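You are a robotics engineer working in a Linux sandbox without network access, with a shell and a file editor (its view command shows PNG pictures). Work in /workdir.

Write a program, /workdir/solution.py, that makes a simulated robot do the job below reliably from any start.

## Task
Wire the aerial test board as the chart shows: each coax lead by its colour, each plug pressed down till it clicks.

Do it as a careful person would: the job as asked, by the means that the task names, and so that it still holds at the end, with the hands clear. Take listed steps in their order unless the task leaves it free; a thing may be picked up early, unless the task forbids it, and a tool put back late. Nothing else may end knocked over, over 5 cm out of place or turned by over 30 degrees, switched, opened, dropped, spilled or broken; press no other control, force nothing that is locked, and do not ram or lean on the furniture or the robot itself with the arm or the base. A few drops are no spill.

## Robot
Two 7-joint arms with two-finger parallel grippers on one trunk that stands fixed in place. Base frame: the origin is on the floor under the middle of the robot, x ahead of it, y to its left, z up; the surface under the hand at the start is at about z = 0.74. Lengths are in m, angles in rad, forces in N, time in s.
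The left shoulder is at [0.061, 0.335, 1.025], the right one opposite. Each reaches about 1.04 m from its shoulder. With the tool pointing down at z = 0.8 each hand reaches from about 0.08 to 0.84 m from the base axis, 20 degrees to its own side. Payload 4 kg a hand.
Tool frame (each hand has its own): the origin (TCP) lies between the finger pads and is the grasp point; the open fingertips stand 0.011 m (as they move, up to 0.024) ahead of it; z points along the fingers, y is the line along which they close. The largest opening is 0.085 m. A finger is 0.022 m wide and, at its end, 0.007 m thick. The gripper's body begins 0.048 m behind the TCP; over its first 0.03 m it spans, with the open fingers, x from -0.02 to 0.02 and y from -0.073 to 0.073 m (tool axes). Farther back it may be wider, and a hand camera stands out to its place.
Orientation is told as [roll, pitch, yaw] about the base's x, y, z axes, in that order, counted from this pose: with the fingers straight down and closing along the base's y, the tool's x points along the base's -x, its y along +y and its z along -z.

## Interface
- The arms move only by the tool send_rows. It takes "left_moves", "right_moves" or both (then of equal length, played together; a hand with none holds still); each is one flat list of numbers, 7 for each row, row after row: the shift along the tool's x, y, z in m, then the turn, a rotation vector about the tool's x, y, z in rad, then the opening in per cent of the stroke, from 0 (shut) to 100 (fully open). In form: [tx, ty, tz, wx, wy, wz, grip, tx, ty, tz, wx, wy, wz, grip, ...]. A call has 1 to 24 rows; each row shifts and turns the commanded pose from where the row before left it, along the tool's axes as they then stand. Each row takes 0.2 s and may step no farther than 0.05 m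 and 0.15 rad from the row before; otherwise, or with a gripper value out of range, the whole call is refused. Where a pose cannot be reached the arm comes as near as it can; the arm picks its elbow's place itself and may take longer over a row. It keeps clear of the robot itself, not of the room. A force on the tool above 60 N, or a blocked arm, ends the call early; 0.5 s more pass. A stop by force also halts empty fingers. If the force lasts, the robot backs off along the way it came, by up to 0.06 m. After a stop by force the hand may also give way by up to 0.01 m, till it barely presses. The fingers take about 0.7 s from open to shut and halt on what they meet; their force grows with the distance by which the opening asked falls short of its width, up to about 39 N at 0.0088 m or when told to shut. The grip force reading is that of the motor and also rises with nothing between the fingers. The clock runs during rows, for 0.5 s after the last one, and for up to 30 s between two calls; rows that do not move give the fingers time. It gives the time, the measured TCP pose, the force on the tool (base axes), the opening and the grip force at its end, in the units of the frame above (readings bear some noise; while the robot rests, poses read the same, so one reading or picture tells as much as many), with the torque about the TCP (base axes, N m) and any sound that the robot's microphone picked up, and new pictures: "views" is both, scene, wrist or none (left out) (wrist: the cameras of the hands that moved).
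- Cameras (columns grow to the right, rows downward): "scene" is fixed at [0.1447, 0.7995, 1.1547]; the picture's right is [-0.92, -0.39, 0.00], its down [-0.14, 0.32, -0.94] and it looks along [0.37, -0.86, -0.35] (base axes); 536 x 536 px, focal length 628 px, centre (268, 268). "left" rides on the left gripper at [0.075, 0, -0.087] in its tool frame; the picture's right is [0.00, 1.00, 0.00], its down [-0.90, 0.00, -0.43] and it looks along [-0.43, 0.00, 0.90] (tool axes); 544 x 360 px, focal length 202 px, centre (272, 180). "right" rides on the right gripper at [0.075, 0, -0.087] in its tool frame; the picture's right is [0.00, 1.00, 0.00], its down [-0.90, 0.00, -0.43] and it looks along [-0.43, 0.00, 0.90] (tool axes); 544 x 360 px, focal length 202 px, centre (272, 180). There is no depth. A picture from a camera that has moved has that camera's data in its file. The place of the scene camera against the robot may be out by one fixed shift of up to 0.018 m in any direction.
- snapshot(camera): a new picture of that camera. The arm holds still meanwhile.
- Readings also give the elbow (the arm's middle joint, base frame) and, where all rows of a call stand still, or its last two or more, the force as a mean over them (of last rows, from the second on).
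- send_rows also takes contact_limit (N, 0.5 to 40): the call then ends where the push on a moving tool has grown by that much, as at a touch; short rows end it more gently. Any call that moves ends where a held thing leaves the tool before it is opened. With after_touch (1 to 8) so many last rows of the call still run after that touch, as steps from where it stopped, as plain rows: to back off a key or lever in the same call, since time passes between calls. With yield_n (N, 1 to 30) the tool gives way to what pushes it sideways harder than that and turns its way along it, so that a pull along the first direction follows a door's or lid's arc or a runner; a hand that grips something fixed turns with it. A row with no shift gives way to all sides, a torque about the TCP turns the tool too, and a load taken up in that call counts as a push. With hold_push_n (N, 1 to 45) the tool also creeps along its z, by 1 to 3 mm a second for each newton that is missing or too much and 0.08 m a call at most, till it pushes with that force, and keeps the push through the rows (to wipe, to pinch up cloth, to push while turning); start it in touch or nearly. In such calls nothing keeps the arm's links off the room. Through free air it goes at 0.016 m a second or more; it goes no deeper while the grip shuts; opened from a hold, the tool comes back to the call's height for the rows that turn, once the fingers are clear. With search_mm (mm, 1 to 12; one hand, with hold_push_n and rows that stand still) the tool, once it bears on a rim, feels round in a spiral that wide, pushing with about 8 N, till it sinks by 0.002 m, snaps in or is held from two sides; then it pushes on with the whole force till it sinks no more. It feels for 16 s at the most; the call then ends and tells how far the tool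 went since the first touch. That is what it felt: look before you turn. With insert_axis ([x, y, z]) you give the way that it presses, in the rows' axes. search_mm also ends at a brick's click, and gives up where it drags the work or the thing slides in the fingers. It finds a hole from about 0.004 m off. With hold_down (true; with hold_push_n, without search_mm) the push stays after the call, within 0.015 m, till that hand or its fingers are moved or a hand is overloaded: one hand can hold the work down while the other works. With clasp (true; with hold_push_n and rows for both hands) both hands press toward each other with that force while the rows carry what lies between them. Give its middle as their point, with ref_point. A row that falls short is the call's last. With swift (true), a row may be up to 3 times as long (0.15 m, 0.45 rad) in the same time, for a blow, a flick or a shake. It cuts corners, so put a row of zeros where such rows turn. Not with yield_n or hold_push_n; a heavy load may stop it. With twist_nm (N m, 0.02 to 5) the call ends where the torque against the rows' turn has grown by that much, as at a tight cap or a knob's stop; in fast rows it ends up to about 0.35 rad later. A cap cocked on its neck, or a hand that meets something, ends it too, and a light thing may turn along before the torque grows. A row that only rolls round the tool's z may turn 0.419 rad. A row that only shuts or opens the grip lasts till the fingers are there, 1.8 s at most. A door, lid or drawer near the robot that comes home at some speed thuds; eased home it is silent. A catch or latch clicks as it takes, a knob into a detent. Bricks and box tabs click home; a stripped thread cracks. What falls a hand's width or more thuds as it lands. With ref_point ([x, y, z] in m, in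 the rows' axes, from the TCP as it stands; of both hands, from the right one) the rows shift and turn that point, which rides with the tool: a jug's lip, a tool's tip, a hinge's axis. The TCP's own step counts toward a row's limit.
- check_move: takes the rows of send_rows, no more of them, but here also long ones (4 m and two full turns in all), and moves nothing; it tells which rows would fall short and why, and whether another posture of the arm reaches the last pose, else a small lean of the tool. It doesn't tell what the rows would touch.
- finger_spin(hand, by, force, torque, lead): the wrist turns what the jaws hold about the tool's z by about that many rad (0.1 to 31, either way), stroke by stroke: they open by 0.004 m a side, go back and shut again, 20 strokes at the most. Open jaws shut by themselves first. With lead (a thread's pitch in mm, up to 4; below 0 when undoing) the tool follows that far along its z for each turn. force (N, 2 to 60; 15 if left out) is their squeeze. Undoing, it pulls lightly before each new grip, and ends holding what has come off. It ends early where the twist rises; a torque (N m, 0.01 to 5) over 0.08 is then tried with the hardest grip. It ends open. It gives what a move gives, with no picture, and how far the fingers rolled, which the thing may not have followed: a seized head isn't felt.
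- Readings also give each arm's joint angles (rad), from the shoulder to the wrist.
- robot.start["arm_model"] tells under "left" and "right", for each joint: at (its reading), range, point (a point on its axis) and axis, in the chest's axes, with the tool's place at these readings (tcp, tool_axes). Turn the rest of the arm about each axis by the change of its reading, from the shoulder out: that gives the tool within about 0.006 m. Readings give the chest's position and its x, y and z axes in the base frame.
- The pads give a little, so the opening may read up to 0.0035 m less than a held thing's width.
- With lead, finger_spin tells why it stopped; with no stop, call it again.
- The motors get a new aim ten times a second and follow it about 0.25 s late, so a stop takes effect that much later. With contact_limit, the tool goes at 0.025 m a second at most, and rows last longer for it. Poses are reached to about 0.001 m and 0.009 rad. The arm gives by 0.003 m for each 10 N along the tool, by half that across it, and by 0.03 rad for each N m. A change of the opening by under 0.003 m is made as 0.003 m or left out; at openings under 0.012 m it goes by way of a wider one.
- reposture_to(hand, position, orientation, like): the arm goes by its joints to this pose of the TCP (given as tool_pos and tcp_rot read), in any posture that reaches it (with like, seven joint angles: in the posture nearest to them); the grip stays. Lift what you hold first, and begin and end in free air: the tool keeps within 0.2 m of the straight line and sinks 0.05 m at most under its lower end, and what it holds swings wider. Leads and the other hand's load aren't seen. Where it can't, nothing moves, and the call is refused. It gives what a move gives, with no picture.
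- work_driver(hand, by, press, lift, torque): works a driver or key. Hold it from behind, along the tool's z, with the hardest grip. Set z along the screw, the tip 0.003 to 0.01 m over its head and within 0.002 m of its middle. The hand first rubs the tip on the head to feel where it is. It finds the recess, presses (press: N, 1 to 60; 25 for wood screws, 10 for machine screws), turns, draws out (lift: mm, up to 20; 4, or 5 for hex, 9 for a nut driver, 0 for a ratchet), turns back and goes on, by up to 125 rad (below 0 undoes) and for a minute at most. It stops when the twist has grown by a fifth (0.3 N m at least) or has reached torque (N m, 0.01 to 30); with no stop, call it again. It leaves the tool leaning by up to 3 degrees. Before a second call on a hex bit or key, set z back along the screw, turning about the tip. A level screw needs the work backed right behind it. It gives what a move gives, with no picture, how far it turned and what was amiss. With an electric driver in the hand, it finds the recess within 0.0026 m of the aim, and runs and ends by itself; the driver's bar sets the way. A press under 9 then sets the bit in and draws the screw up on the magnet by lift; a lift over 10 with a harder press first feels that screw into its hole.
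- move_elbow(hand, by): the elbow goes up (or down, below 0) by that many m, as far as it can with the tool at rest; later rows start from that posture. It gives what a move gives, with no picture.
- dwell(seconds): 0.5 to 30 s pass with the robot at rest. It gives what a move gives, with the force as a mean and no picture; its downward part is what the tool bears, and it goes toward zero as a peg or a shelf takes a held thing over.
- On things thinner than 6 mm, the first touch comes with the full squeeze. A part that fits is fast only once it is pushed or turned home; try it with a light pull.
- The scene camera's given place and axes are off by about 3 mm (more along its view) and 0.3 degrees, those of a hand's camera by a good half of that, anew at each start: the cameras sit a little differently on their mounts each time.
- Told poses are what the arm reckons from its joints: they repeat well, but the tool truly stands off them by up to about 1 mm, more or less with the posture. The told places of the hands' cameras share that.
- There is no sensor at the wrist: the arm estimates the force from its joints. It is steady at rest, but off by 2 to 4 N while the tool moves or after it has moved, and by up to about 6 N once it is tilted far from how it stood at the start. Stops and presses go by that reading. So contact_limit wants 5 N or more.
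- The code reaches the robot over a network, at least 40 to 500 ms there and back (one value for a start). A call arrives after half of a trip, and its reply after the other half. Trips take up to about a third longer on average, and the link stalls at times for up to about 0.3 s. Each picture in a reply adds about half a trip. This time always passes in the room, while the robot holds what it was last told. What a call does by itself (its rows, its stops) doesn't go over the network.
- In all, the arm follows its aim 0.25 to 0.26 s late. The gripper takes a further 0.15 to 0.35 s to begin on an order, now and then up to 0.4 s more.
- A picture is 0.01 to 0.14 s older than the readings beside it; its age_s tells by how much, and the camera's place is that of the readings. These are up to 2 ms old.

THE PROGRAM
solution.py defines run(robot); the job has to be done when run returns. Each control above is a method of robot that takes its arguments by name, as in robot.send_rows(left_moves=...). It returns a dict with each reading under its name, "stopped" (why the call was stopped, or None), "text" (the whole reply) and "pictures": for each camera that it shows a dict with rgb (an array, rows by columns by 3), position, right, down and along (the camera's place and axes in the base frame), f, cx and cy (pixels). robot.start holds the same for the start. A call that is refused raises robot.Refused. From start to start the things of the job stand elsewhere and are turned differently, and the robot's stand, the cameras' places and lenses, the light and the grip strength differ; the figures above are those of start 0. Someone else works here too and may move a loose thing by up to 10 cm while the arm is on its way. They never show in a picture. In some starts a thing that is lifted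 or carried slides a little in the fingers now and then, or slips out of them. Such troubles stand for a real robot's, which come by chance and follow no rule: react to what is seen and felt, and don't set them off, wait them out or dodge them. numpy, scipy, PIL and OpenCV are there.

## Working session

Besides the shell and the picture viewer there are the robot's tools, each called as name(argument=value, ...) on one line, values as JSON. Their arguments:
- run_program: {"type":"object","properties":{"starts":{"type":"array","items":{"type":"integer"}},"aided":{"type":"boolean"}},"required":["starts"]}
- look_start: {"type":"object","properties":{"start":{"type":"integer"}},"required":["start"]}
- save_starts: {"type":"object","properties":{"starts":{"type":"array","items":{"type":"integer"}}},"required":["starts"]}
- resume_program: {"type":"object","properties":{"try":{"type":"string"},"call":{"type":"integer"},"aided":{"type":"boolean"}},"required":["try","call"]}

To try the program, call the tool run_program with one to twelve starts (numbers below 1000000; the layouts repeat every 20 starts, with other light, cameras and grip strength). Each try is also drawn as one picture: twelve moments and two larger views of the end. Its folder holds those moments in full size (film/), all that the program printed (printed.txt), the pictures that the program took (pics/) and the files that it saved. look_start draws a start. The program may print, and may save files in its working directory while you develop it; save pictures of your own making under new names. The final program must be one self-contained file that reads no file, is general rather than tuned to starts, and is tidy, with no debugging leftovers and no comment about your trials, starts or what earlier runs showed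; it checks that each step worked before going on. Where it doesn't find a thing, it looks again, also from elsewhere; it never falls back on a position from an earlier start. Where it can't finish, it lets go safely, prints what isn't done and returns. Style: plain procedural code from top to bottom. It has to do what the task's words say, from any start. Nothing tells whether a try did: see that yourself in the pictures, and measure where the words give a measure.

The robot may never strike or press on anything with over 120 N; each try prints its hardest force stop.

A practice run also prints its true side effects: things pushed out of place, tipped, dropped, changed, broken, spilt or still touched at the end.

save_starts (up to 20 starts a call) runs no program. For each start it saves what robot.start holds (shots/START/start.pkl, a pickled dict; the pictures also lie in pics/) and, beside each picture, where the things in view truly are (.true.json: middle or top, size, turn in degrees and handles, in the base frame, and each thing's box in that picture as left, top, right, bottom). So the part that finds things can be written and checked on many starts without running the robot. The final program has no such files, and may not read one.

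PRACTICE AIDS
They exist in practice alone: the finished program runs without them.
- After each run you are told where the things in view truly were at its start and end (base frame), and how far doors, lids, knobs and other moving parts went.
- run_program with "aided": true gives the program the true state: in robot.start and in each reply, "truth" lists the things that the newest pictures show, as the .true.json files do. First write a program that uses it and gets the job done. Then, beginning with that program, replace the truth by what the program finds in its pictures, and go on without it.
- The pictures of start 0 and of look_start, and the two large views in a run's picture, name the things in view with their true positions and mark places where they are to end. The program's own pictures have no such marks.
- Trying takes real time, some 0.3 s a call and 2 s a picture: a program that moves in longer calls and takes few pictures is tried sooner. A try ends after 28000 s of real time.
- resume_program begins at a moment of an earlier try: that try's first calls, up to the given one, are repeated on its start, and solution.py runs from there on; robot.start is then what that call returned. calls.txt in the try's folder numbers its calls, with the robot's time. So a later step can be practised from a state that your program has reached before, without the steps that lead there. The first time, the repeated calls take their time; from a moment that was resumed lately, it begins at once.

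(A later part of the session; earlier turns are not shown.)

View /workdir/v/v.png

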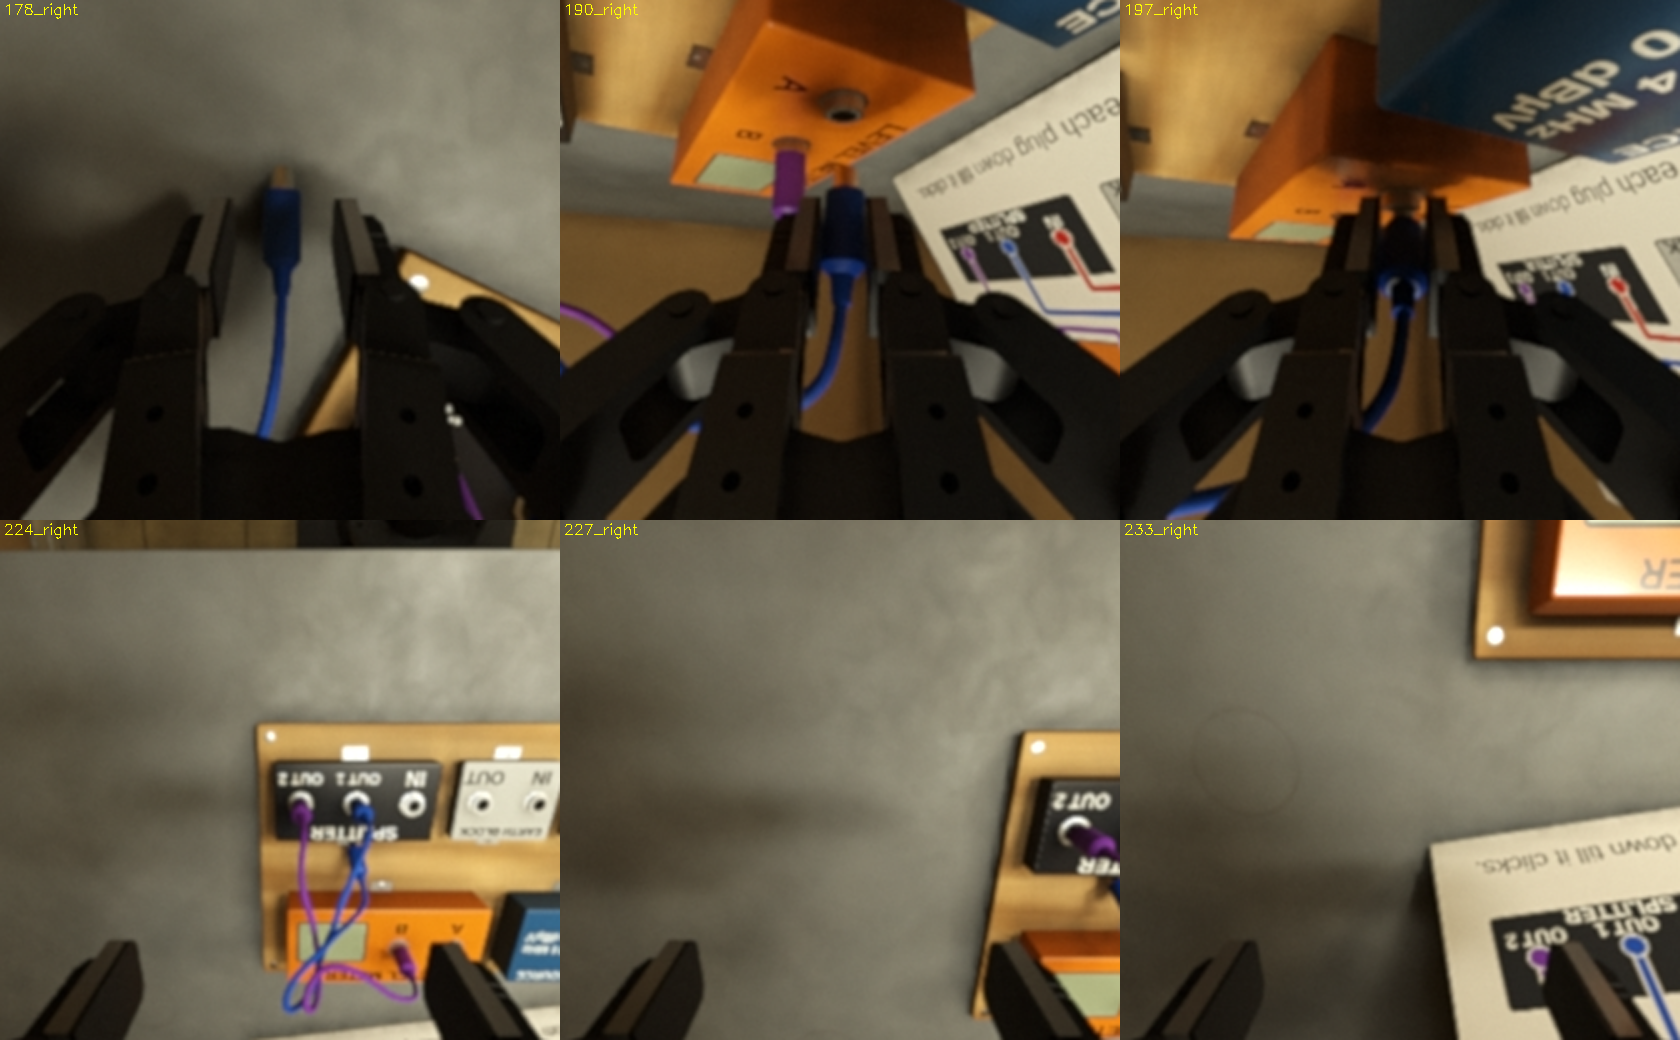

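```bash
cd /workdir && wc -l src/*.py && cat src/a_head.py src/b_see.py
```

```text
  184 src/a_head.py
  360 src/b_see.py
  362 src/c_arm.py
  815 src/d_job.py
 1721 total
"""Wire the aerial test board as its chart shows.

The hand cameras find the board, the chart and the plugs.  A plug that lies flat is taken
with the hand leaning over its cord, so that a quarter turn of the wrist stands it upright.
The first plug of a lead goes in while the second is laid on a free part of the table, from
where it is fetched in turn.  A plug counts as home only when its click has been heard.

Lengths are in m and angles in rad.  A pose is a pair: position, matrix of the tool's axes.
A stance is a pose without roll, as an array: x, y, z, pitch, yaw.  A posture is seven joint
angles.  A stand is where a thing stands on the table: x, y, yaw.  The job holds all that is
known so far (see new_job).  A step that does not work raises RuntimeError, and the lead is
then looked for and tried afresh.
"""
from itertools import product
from types import SimpleNamespace

import cv2
import numpy as np
from scipy.optimize import least_squares, linear_sum_assignment
from scipy.spatial.distance import cdist
from scipy.spatial.transform import Rotation

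HANDS = ("left", "right")
AHEAD, LEFT, UP = np.eye(3)
TABLE, CEILING = 0.74, 1.6
WORK_MIDDLE, WORK_REACH = (0.45, 0.0, 0.0), (0.2, 0.3, 0.4)  # the range of stands in which the board is looked for

# The board in its own frame: u runs back from the front row of sockets, v to the left of its
# middle, and heights count from the table.
SOCKETS = {
    "amplifier IN": (0.0, 0.149, 0.044), "amplifier OUT": (0.0, 0.103, 0.044),
    "earth block IN": (0.0, 0.045, 0.036), "earth block OUT": (0.0, -0.001, 0.036),
    "splitter IN": (0.0, -0.0575, 0.040), "splitter OUT 1": (0.0, -0.1035, 0.040),
    "splitter OUT 2": (0.0, -0.1495, 0.040), "source OUT": (0.13, 0.130, 0.058),
    "meter A": (0.13, -0.0075, 0.058), "meter B": (0.13, -0.0575, 0.058),
}
BOXES = {  # u from, u to, v from, v to, height
    "plate": (-0.06, 0.19, -0.185, 0.185, 0.012), "source": (0.09, 0.17, 0.05, 0.16, 0.050),
    "meter": (0.09, 0.17, -0.159, 0.02, 0.050), "amplifier": (-0.032, 0.032, 0.082, 0.17, 0.036),
    "earth block": (-0.032, 0.032, -0.017, 0.062, 0.028), "splitter": (-0.032, 0.032, -0.17, -0.037, 0.032),
}
BOARD_PATCHES = (  # colour, u from, u to, v from, v to, height
    ("orange", 0.093, 0.167, -0.085, 0.017, 0.05), ("orange", 0.093, 0.099, -0.156, -0.09, 0.05),
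    ("azure", 0.093, 0.167, 0.053, 0.157, 0.05), ("wood", 0.05, 0.075, -0.18, 0.18, 0.012),
    ("wood", -0.057, -0.045, -0.18, 0.18, 0.012), ("plain", -0.09, -0.066, -0.18, 0.18, 0.0),
    ("plain", -0.028, 0.028, -0.165, -0.04, 0.032), ("plain", -0.028, 0.028, 0.085, 0.165, 0.036),
)
# The bench that the board is screwed to, in the board's frame.
FRONT_EDGE, BACK_WALL, RIGHT_WALL, LEFT_EDGE = -0.171, 0.5, -0.585, 0.65
BENCH_SPOTS = ((0, 0.35), (0, -0.33), (-0.08, 0), (0.1, 0), (0.15, 0.4), (0.15, -0.35), (-0.15, 0.3), (-0.15, -0.3))

# The chart: s runs up the leaning sheet and w to the left of its middle.
CHART_LEAN, CHART_LENGTH, CHART_HALF_WIDTH = np.radians(30), 0.308, 0.212
CHART_PATCHES = (  # colour, s from, s to, w from, w to
    ("orange", 0.173, 0.232, -0.169, 0.018), ("azure", 0.173, 0.232, 0.058, 0.171),
    ("plain", 0.24, 0.265, -0.2, 0.2), ("plain", 0.045, 0.062, -0.2, 0.2),
    ("plain", 0.17, 0.235, 0.025, 0.051), ("plain", 0.17, 0.235, 0.178, 0.205),
    ("plain", 0.17, 0.235, -0.205, -0.176), ("plain", 0.164, 0.166, -0.17, 0.13),
)

# A plug, measured back from its tip, as (from, to, radius): the metal pin, then the coloured parts.
PLUG_PARTS = ((0, 0.010, 0.0047), (0.010, 0.037, 0.0075), (0.037, 0.0395, 0.0058), (0.0395, 0.044, 0.0043),
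              (0.044, 0.049, 0.0034), (0.049, 0.056, 0.0025))
PLUG_RADIUS, PLUG_MIDDLE, PIN_LENGTH = 0.0075, 0.024, 0.010
SHOULDER = 0.016  # behind the plug's middle
NECK_HEIGHT, CATCH = 0.037, 0.005  # over its socket and over its seat, for a plug that stands in it unclicked

# Gripping.
GRIP_BACK, GRIP_DEPTH = 0.029, 0.0063  # the pads' lowest corner: behind the tip and under the axis
LEANS = np.radians([45, 38, 31])  # of the hand, from square to the plug toward its cord
SLIGHT_LEANS = np.radians([20, 8, -4])  # these serve only to move a plug to a better place
HOVER = 0.08  # how far before its grip the hand takes a close look at a plug
STEEP = np.radians(55)  # a plug that dips more than this is gripped from any side

# Carrying.  The second plug of a lead hangs from the first, and is set down on the way.
YAWS, BEARINGS = np.radians(np.arange(-135, 136, 15)), np.radians(np.arange(0, 360, 6))
HANG_HEIGHT, HANG_AHEAD, HANG_ASIDE = 0.30, 0.09, 0.045  # its tip: under the hand, ahead and toward the cord's bend
LANDING_RADIUS = 0.245  # how far from the first socket it is set down
RESTS = ((0.105, 0.75), (0.135, 0.95), (0.17, 0.5))  # how near to that socket the cord may draw it, and how twisted

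# Pressing, in the hand's direction.
PUSH_OFFSETS = (-0.002, 0.0015, -0.0055)  # ahead
SWAYS = ((-0.004, 0), (0.005, 0), (0.004, 0.002), (-0.005, 0.002), (-0.004, -0.002), (0.005, -0.002))  # ahead, aside

# Colours.
TABLE_TINT = (1.065, 1.015, 0.92)  # red, green and blue of the grey table, before a camera's own cast
HUES = {"red": (-15, 17), "yellow": (41, 70), "green": (95, 165), "blue": (217, 248), "purple": (258, 330)}

# What the open fingers hide in a hand's picture: the outline's left half, in pixels.
FINGER_OUTLINE = ((0, 360), (0, 325), (60, 270), (118, 255), (148, 228), (164, 202), (209, 202),
                  (208, 248), (192, 288), (205, 303), (272, 303), (272, 360))

# The hand behind its pads, as balls in the tool frame: x, y, z, radius.
HAND_BALLS = np.array([(x, side * y, z, radius) for x, y, z, radius in (
    (0, 0.026, -0.024, 0.017), (0, 0.038, -0.046, 0.02), (0, 0.05, -0.068, 0.022), (0, 0, -0.085, 0.04),
    (0, 0, -0.125, 0.04), (0.085, 0, -0.1, 0.023), (-0.04, 0.015, -0.103, 0.024), (0.063, 0.027, -0.161, 0.029),
    (0, 0, -0.18, 0.05), (0, 0, -0.24, 0.05), (0, 0, -0.31, 0.055)) for side in ((1, -1) if y else (1,))])
FINGER_CORNER, CAMERA = np.array([-0.011, 0.0, 0.0238]), np.array([0.075, 0.0, -0.087])
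STROKE = 0.085
TRUNK_BALLS = np.array([(-0.03, 0, z, 0.05) for z in np.arange(0.78, 1.6, 0.08)]
                       + [(0.06, y, z, 0.055) for y in (0.33, -0.33) for z in np.arange(0.78, 1.04, 0.06)])
REST = {"left": np.array([0.28, 0.40, 1.17, 0, 0]), "right": np.array([0.28, -0.36, 1.17, 0, 0])}


# ---------------------------------------------------------------- geometry

def unit(vector):
    return vector / np.linalg.norm(vector, axis=-1, keepdims=True)


def heading(angle):
    return np.array([np.cos(angle), np.sin(angle), 0.0])


def bearing(vector):
    return np.arctan2(vector[1], vector[0])


def wrap(angle):
    return (angle + np.pi) % (2 * np.pi) - np.pi


def distance_to(places, points):
    """The least distance, seen from above, between some places and some points."""
    return cdist(np.atleast_2d(places)[:, :2], points[:, :2]).min(initial=1.0)


def turned(axis, angle):
    """Rotation matrices about a unit axis, for one angle or an array of them."""
    return Rotation.from_rotvec(np.multiply.outer(angle, axis)).as_matrix()


def turn_between(axes, other):
    """The rotation vector, in the first set of axes, that leads to the second."""
    return Rotation.from_matrix(axes.T @ other).as_rotvec()


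def tool_axes(roll, pitch, yaw):
    return Rotation.from_euler("xyz", [roll, pitch, yaw]).as_matrix() @ np.diag([-1.0, 1.0, -1.0])


def tool_angles(axes):
    return Rotation.from_matrix(axes @ np.diag([-1.0, 1.0, -1.0])).as_euler("xyz")


def to_base(stand, points):
    """Points of a thing that stands on the table at (x, y, yaw), in the base frame."""
    return np.asarray(points) @ turned(UP, stand[2]).T + [stand[0], stand[1], TABLE]


def from_base(stand, points):
    return (np.asarray(points) - [stand[0], stand[1], TABLE]) @ turned(UP, stand[2])


def on_sheet(s, w):
    """A point of the chart's sheet in the chart's frame."""
    return np.stack([s * np.sin(CHART_LEAN), w, s * np.cos(CHART_LEAN)], -1)


def socket_top(job, name):
    return to_base(job.board, SOCKETS[name])


def seated_middle(job, name):
    return socket_top(job, name) + (PLUG_MIDDLE - PIN_LENGTH) * UP


def pose_of(stance):
    return stance[:3], tool_axes(0, *stance[3:])


def shifted(stance, shift):
    return stance + np.r_[shift, 0, 0]


def route(corners, step=0.03):
    """Stances at even steps along the straight ways from corner to corner."""
    stances = [corners[0]]
    for start, end in zip(corners, corners[1:]):
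        length = max(np.linalg.norm(end[:3] - start[:3]), 0.2 * np.linalg.norm(end[3:] - start[3:]))
        stances += list(np.linspace(start, end, 2 + int(length / step))[1:])
    return np.array(stances)


# ---------------------------------------------------------------- pictures

def ramp(value, low, high):
    """0 at low, 1 at high, and level beyond both."""
    return np.clip((value - low) / (high - low), 0, 1)


def develop(picture, cast):
    """A hand's picture, white-balanced on the greys near a colour cast, as hue, saturation and brightness."""
    rgb = picture["rgb"].astype(np.float32) / 255
    height, width = rgb.shape[:2]
    clear = np.ones((height, width), np.uint8)
    outline = np.array(FINGER_OUTLINE, np.int32)
    cv2.fillPoly(clear, [outline], 0)
    cv2.fillPoly(clear, [outline * [-1, 1] + [width, 0]], 0)
    lit = rgb[(rgb.max(2) > 0.2) & (rgb.max(2) < 0.9) & (clear > 0)]
    tints, cast = lit / lit.mean(1, keepdims=True), np.float32(cast)
    for reach in (0.13, 0.08, 0.06):
        grey = np.linalg.norm(tints - cast, axis=1) < reach
        if grey.sum() > 2000:
            cast = np.median(tints[grey], 0)
    rgb = np.where(rgb > 0.98, (rgb / cast).max(2, keepdims=True), rgb / cast)
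    hue, saturation, brightness = cv2.split(cv2.cvtColor(cv2.GaussianBlur(rgb, (0, 0), 0.5), cv2.COLOR_RGB2HSV))
    hue -= (hue < 75) * 14.5 * (brightness - 0.65)  # the camera makes bright warm colours yellower
    axes = np.stack([picture["right"], picture["down"], picture["along"]], 1)
    return SimpleNamespace(hue=hue, saturation=saturation, brightness=brightness, grey=rgb.mean(2),
                           clear=clear.astype(np.float32), eye=np.array(picture["position"]), axes=axes,
                           f=picture["f"], centre=np.array([picture["cx"], picture["cy"]]) - 0.5)


def remounted(view, mount):
    """The view with its camera shifted and turned by the six numbers of a mounting error."""
    place = {"eye": view.eye + view.axes @ mount[:3], "axes": view.axes @ Rotation.from_rotvec(mount[3:]).as_matrix()}
    return SimpleNamespace(**{**vars(view), **place})


def project(view, points):
    local = (points - view.eye) @ view.axes
    return view.centre + view.f * local[..., :2] / np.maximum(local[..., 2:], 1e-3)


def rays(view, pixels):
    flat = (pixels - view.centre) / view.f
    return unit(np.concatenate([flat, np.ones_like(flat[..., :1])], -1) @ view.axes.T)


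def off_rays(view, ways, point):
    """How far a point lies from each of the rays."""
    return np.linalg.norm(np.cross(ways, point - view.eye), axis=1)


def at_height(view, pixels, height):
    """Where the pixels' rays come down to a height."""
    way = rays(view, pixels)
    return view.eye + way * (height - view.eye[2]) / np.minimum(way[..., 2:], -1e-3)


def sample(image, view, points):
    """The image's values where the points appear in it, and zero outside."""
    column, row = np.moveaxis(np.rint(np.clip(project(view, points), -1, 1e4)).astype(int), -1, 0)
    return np.pad(image, 1)[np.minimum(row, image.shape[0]) + 1, np.minimum(column, image.shape[1]) + 1]


def colour_cast(picture):
    """The tint in which a camera shows the grey bench, from a picture that looks down on it."""
    view = develop(picture, TABLE_TINT)
    points = np.mgrid[-0.12:0.3:0.005, -0.55:0.55:0.005, TABLE:1].reshape(3, -1).T + WORK_MIDDLE
    rgb = np.stack([sample(layer * view.clear, view, points) for layer in np.moveaxis(picture["rgb"], -1, 0)], -1)
    lit = rgb[(rgb.max(1) > 50) & (rgb.max(1) < 230)]
    return np.median(lit / lit.mean(1, keepdims=True), 0) if len(lit) > 500 else TABLE_TINT


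def lead_mask(view, colour):
    """How surely each pixel has a lead's colour, from 0 to 1.  A glare inside that colour counts as it."""
    low, high = HUES[colour]
    hue = (view.hue - (low + high) / 2 + 180) % 360 - 180
    strength = view.saturation * (1 + ramp(view.brightness, 0.85, 0.95))
    mask = ramp((high - low) / 2 - np.abs(hue), -1.5, 1.5) * ramp(strength, 0.15, 0.4)
    mask *= ramp(view.brightness, 0.05, 0.1)
    bridged = cv2.morphologyEx(mask, cv2.MORPH_CLOSE, np.ones((13, 13), np.uint8))
    return np.where((view.brightness > 0.97) & (view.saturation < 0.2), bridged, mask)


def surface_masks(view):
    """The pixels that may belong to each of the surfaces that the board and the chart are known by."""
    warm = (view.hue > 15) & (view.hue < 46)
    return {"orange": warm & (view.saturation > 0.6),
            "wood": warm & (view.saturation > 0.22) & (view.saturation < 0.7),
            "azure": (view.hue > 190) & (view.hue < 220) & (view.saturation > 0.3),
            "plain": view.saturation < 0.25}


def patch_points(patch, step):
    """A grid over a patch given as (colour, from, to, from, to, ...)."""
    first, second = (np.linspace(low, high, 2 + int((high - low) / step)) for low, high in (patch[1:3], patch[3:5]))
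    return [grid.ravel() for grid in np.meshgrid(first, second)]


def match_stand(views, pattern, middle, reach):
    """The stand (x, y, yaw) within reach of the middle at which a pattern of (colour, points)
    agrees best with the views, and that agreement, 1 at the most."""
    masks = [surface_masks(view) for view in views]
    weights = [1 if colour in ("orange", "azure") else 0.4 for colour, _ in pattern]
    best, steps = np.array(middle, float), np.array([0.012, 0.012, 0.09])
    for counts in (np.array(reach) // steps, (6, 6, 6), (6, 6, 6)):
        xs, ys, yaws = (at + step * np.arange(-count, count + 1) for at, step, count in zip(best, steps, counts))
        shifts = np.stack([grid.ravel() for grid in np.meshgrid(xs, ys, [0.0])], -1)
        scores = np.zeros((len(yaws), len(shifts)))
        for row, yaw in zip(scores, yaws):
            for (colour, points), weight in zip(pattern, weights):
                where = to_base((0, 0, yaw), points) + shifts[:, None]
                seen = sum(sample(view.clear, view, where).mean(1) for view in views)
                agree = sum(sample(view.clear * mask[colour], view, where).mean(1) for view, mask in zip(views, masks))
                agree += 0.4 * (0.5 - seen).clip(0)  # what is out of view speaks neither for nor against
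                row += np.log(agree / np.maximum(seen, 0.5) + 0.05) * weight
        row, column = np.unravel_index(scores.argmax(), scores.shape)
        best, steps = np.array([*shifts[column, :2], yaws[row]]), steps / 3
    return best, np.exp(scores.max() / sum(weights)) - 0.05


def match_board(views):
    pattern = []
    for patch in BOARD_PATCHES:
        u, v = patch_points(patch, 0.025)
        pattern.append((patch[0], np.stack([u, v, np.full_like(u, patch[5])], -1)))
    return match_stand(views, pattern, WORK_MIDDLE, WORK_REACH)


def match_chart(views, middle, reach):
    pattern = [(patch[0], on_sheet(*patch_points(patch, 0.02))) for patch in CHART_PATCHES]
    return match_stand(views, pattern, middle, reach)


def socket_pixel(view, top):
    """Where the dark disc in a bright ring that tops a socket appears, near the given point; or None."""
    step, half, slack = 0.00025, 26, 32
    line = np.arange(-half - slack, half + slack + 1) * step
    grid = top + np.stack(np.meshgrid(line, line, [0.0]), -1)[:, :, 0]
    if sample(view.clear, view, grid[slack:-slack, slack:-slack]).min() == 0:
        return None
    pixels = project(view, grid).astype(np.float32)
    radius = np.hypot(*np.meshgrid(line[slack:-slack], line[slack:-slack])).astype(np.float32)
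    patch = cv2.remap(view.grey, pixels[..., 0], pixels[..., 1], cv2.INTER_CUBIC)
    fit = np.nan_to_num(cv2.matchTemplate(patch, ramp(radius, 0.0042, 0.0052), cv2.TM_CCOEFF_NORMED,
                                          mask=np.float32(radius < 0.0062)), posinf=0)
    row, column = np.unravel_index(fit.argmax(), fit.shape)
    return pixels[row + half, column + half] if fit.max() > 0.8 else None


def fit_board(board, views):
    """Refine the board's stand and both cameras' mounting errors on the sockets in (hand, view) pairs.

    Returns the stand, the errors and how many sightings of each hand agree with them."""
    guess = np.r_[board, np.zeros(12)]
    for _ in range(2):
        sightings = []
        for hand, view in views:
            first = 3 + 6 * HANDS.index(hand)
            for place in SOCKETS.values():
                pixel = socket_pixel(remounted(view, guess[first:first + 6]), to_base(guess[:3], place))
                if pixel is not None:
                    sightings.append((first, view, place, pixel))

        def misses(x):
            gaps = [project(remounted(view, x[first:first + 6]), to_base(x[:3], place)) - pixel
                    for first, view, place, pixel in sightings]
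            return np.concatenate(gaps + [0.4 * x[3:] / np.tile([0.002] * 3 + [0.003] * 3, 2)])

        guess = least_squares(misses, guess, loss="cauchy", f_scale=0.7, x_scale=0.001).x
    close = np.hypot(*misses(guess)[:-12].reshape(-1, 2).T) < 1.2
    counts = [sum(ok and seen[0] == first for ok, seen in zip(close, sightings)) for first in (3, 9)]
    return guess[:3], dict(zip(HANDS, guess[3:].reshape(2, 6))), dict(zip(HANDS, counts))


def read_wiring(view, chart):
    """The two sockets that the chart marks in each colour, or None where it is not plain to read."""
    names, colours = list(SOCKETS), list(HUES) * 2
    u, v, _ = np.array(list(SOCKETS.values())).T
    dots = np.stack([0.094 + 0.83 * u, 1.08 * v], -1)
    disc = 0.003 * np.array([(0, 0)] + [heading(eighth * np.pi / 4)[:2] for eighth in range(8)])
    masks = [lead_mask(view, colour) * view.clear for colour in colours]
    best, wiring = 0.6, None
    slips = np.linspace(-0.008, 0.008, 9)
    for slip in np.stack(np.meshgrid(slips, slips, [0, -0.03, 0.03]), -1).reshape(-1, 3):
        points = to_base(chart + slip, on_sheet(*np.moveaxis(dots[:, None] + disc, -1, 0)))
        shares = np.array([sample(mask, view, points).mean(1) for mask in masks])
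        rows, columns = linear_sum_assignment(-shares)
        if shares[rows, columns].min() > best:
            best = shares[rows, columns].min()
            wiring = {colour: sorted(names[columns[row]] for row in rows if colours[row] == colour) for colour in HUES}
    return wiring


def plug_cover(middle, axis, eye, ways, blur, swell):
    """How far the coloured part of a plug, blurred and swollen by so much, covers each ray from the eye: 0 to 1."""
    offset = middle - eye
    cos = ways @ axis
    sin = np.sqrt(np.maximum(1 - cos ** 2, 1e-4))
    beside = np.abs(np.cross(ways, axis) @ offset) / sin
    back = PLUG_MIDDLE - ((ways @ offset) * cos - offset @ axis) / sin ** 2
    start, end, radius = np.array(PLUG_PARTS).T[..., None]
    bulge = np.abs(cos) * np.sqrt(np.maximum(radius ** 2 - beside ** 2, 0))
    outside = np.maximum(beside - radius, np.maximum(start - back, back - end) * sin - bulge)
    outside = np.maximum(outside[1:].min(0), np.where(cos < 0, -outside[0], -1))
    return 0.5 - 0.5 * np.tanh((outside - swell) / blur)


def plug_axis(yaw, dip):
    return np.cos(dip) * heading(yaw) - np.sin(dip) * UP


def resting_height(dip):
    """The height of a plug's middle when it touches the table."""
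    return TABLE + max((PLUG_MIDDLE - end) * np.sin(dip) + radius * abs(np.cos(dip))
                       for *ends, radius in PLUG_PARTS[:2] for end in ends)


def plug_window(view, mask, middle):
    """The rays near a plug's middle that the fingers leave clear, the mask's values there and a pixel's size."""
    size = np.linalg.norm(middle - view.eye) / view.f
    span = np.arange(-int(0.045 / size), int(0.045 / size) + 1)
    pixels = np.stack(np.meshgrid(span, span), -1).reshape(-1, 2) + np.rint(project(view, middle)).astype(int)
    pixels = pixels[np.all((pixels >= 0) & (pixels < mask.shape[::-1]), 1)]
    ways = rays(view, pixels)
    keep = (off_rays(view, ways, middle) < 0.03) & (view.clear[pixels[:, 1], pixels[:, 0]] > 0)
    return ways[keep], mask[pixels[keep, 1], pixels[keep, 0]], size


def overlap(cover, near, mask):
    """The share that a plug's cover and the mask near it have in common."""
    return (cover * mask).sum() / (np.maximum(cover, mask * np.minimum(1, 2 * near)).sum() + 1e-6)


def plug_shift(view, colour, middle, axis):
    """How far toward its tip a plug stands from where it is expected, and its score there.

    The shoulder makes half of the score, since it catches the light when the barrel is in the shade."""
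    ways, mask, size = plug_window(view, lead_mask(view, colour), middle)
    across, best = unit(np.cross(axis, middle - view.eye)), middle

    def score(place):
        cover, near = (plug_cover(place, axis, view.eye, ways, blur, 0.2 * size) for blur in (0.55 * size, 0.004))
        layers, shoulder = np.array([cover, near, mask]), off_rays(view, ways, place - SHOULDER * axis) < 0.0085
        return (overlap(*layers) + overlap(*layers[:, shoulder])) / 2

    for shifts, asides in ((np.linspace(-0.014, 0.014, 15), np.linspace(-0.004, 0.004, 5)),
                           (np.linspace(-0.002, 0.002, 9), np.linspace(-0.001, 0.001, 3))):
        best = max([best + shift * axis + aside * across for shift, aside in product(shifts, asides)], key=score)
    return (best - middle) @ axis, score(best)


def fit_plug(views, masks, middle, starts):
    """Fit a plug to the masks near a point, trying each (yaw, dip) in starts.  Returns it, or None.

    The plug has a middle, an axis that points to its tip, and a score: its overlap with the masks.
    In a single view, it is taken to touch the table."""
    windows = [(view.eye, *plug_window(view, mask, middle)) for view, mask in zip(views, masks)]
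    if min(len(window[1]) for window in windows) < 50:
        return None

    def covers(x, blur):
        return [plug_cover(x[:3], plug_axis(*x[3:5]), eye, ways, max(blur, 0.55 * size), swell * size)
                for (eye, ways, _, size), swell in zip(windows, x[5:])]

    def misses(x, blur):
        sunk = max(0 if len(views) > 1 else -1, resting_height(x[4]) - x[2])
        return np.concatenate([cover - window[2] for cover, window in zip(covers(x, blur), windows)]
                              + [[sunk * 10000], (x[5:] - 0.2) * (30 if blur else 3)])

    scale = [0.001] * 3 + [0.05] * 2 + [0.5] * len(views)
    rough = [least_squares(misses, np.r_[middle, start, [0.2] * len(views)], args=(0.002,), x_scale=scale, max_nfev=12)
             for start in starts]
    fine = [least_squares(misses, fit.x, args=(0,), x_scale=scale, max_nfev=15)
            for fit in sorted(rough, key=lambda fit: fit.cost)[:2]]
    x = min(fine, key=lambda fit: fit.cost).x
    score = min(map(overlap, covers(x, 0), covers(x, 0.004), [window[2] for window in windows]))
    ends = x[:3] + np.outer([0.026, 0, -0.026], plug_axis(*x[3:5]))
    if min(sample(view.clear, view, ends).min() for view in views) == 0 or np.abs(x[5:]).max() > 1.5:
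        return None
    if x[2] < TABLE + PLUG_RADIUS + 0.0015 and abs(x[4]) < 0.12:
        x[2], x[4] = TABLE + PLUG_RADIUS, 0
    return SimpleNamespace(middle=x[:3], axis=plug_axis(*x[3:5]), score=score, socket=None)


def over_board(job, view, pixels):
    """Which of the pixels show the board or lie in front of it."""
    over = np.zeros(len(pixels), bool)
    for u0, u1, v0, v1, top in BOXES.values():
        for height in (0, top / 2, top):
            u, v, _ = from_base(job.board, at_height(view, pixels, TABLE + height)).T
            over |= (u > u0 - 0.003) & (u < u1 + 0.003) & (v > v0 - 0.003) & (v < v1 + 0.003)
    return over


def bench_mask(job, view, colour):
    """The lead's mask without the chart, the pale colours of board and floor, and what lies beyond the bench."""
    mask = lead_mask(view, colour) * view.clear
    pixels = np.stack([columns, rows], -1)
    u, v, _ = from_base(job.board, at_height(view, pixels, TABLE + 0.02)).T
    away = (u < FRONT_EDGE - 0.08) | (u > BACK_WALL) | (v < RIGHT_WALL) | (v > LEFT_EDGE)
    if colour in ("yellow", "blue"):
        away |= (over_board(job, view, pixels) | (u < FRONT_EDGE + 0.02)) & (view.saturation[rows, columns] < 0.45)
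    for height in TABLE + np.array([0.03, 0.07, 0.11, 0.16, 0.22]):
        x, y, z = from_base(job.chart, at_height(view, pixels, height)).T
        away |= (x > z * np.tan(CHART_LEAN)) & (np.abs(y) < CHART_HALF_WIDTH - 0.015) & (view.eye[2] > height)
    mask[rows[away], columns[away]] = 0
    return mask


def thickness(mask):
    """Each pixel's distance from the edge of the mask, with glints filled in."""
    solid = cv2.morphologyEx(np.uint8(mask > 0.5), cv2.MORPH_CLOSE, np.ones((2, 2), np.uint8))
    return cv2.distanceTransform(solid, cv2.DIST_L2, 5)


def find_plugs(job, views, colour):
    """The loose plugs of a colour that both views show, the clearest first."""
    masks = [bench_mask(job, view, colour) for view in views]
    depths = [thickness(mask) for mask in masks]
    rows, columns = np.nonzero(depths[0] >= 2)
    pixels = np.stack([columns, rows], -1)
    points = np.vstack([at_height(views[0], pixels, TABLE + height) for height in np.arange(PLUG_RADIUS, 0.1, 0.004)])
    radii = np.array([sample(depth, view, points) * ((points - view.eye) @ view.axes[:, 2]) / view.f
                      for view, depth in zip(views, depths)])
    likely = (radii.min(0) > 0.005) & (radii.max(0) < 0.0115)
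    standing = [seated_middle(job, name) for name in job.seated & set(job.wiring[colour])]
    for middle in standing:
        likely &= np.linalg.norm(points - middle, axis=1) > 0.02
    points, merit = points[likely], (radii.min(0) - 0.03 * points[:, 2])[likely]
    plugs = []
    for _ in range(8):
        if len(points) == 0:
            break
        near = np.linalg.norm(points - points[merit.argmax()], axis=1) < 0.016
        level = near & (np.abs(points[:, 2] - points[merit.argmax(), 2]) < 0.001)
        middle = points[level].mean(0)
        yaw = bearing(np.linalg.svd(points[level] - middle, full_matrices=False)[2][0])
        starts = [(yaw + quarter * np.pi / 2, 0) for quarter in range(4)] + [(yaw, 0.8), (yaw + np.pi, 0.8)]
        plug = fit_plug(views, masks, middle, starts)
        if (plug and plug.score > 0.6 and all(np.linalg.norm(plug.middle - other.middle) > 0.012 for other in plugs)
                and all(np.linalg.norm(plug.middle - other) > 0.035 for other in standing)):
            plugs.append(plug)
            near |= off_rays(views[0], unit(points - views[0].eye), plug.middle) < 0.012
        points, merit = points[~near], merit[~near]
    plugs.sort(key=lambda plug: -plug.score)
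    return [plug for plug in plugs[:2 - len(standing)] if plug.score > plugs[0].score - 0.1]


def table_clutter(job, view, colour):
    """Points of a lead that lie on the table, as rows of x, y and the lead's thickness there."""
    depth = thickness(bench_mask(job, view, colour))
    rows, columns = np.nonzero(depth)
    pixels = np.stack([columns, rows], -1)
    points = at_height(view, pixels, TABLE + 0.005)
    widest = cv2.dilate(depth, np.ones((9, 9), np.uint8))[rows, columns]
    points[:, 2] = 2 * widest * ((points - view.eye) @ view.axes[:, 2]) / view.f
    return points[~over_board(job, view, pixels)]
```

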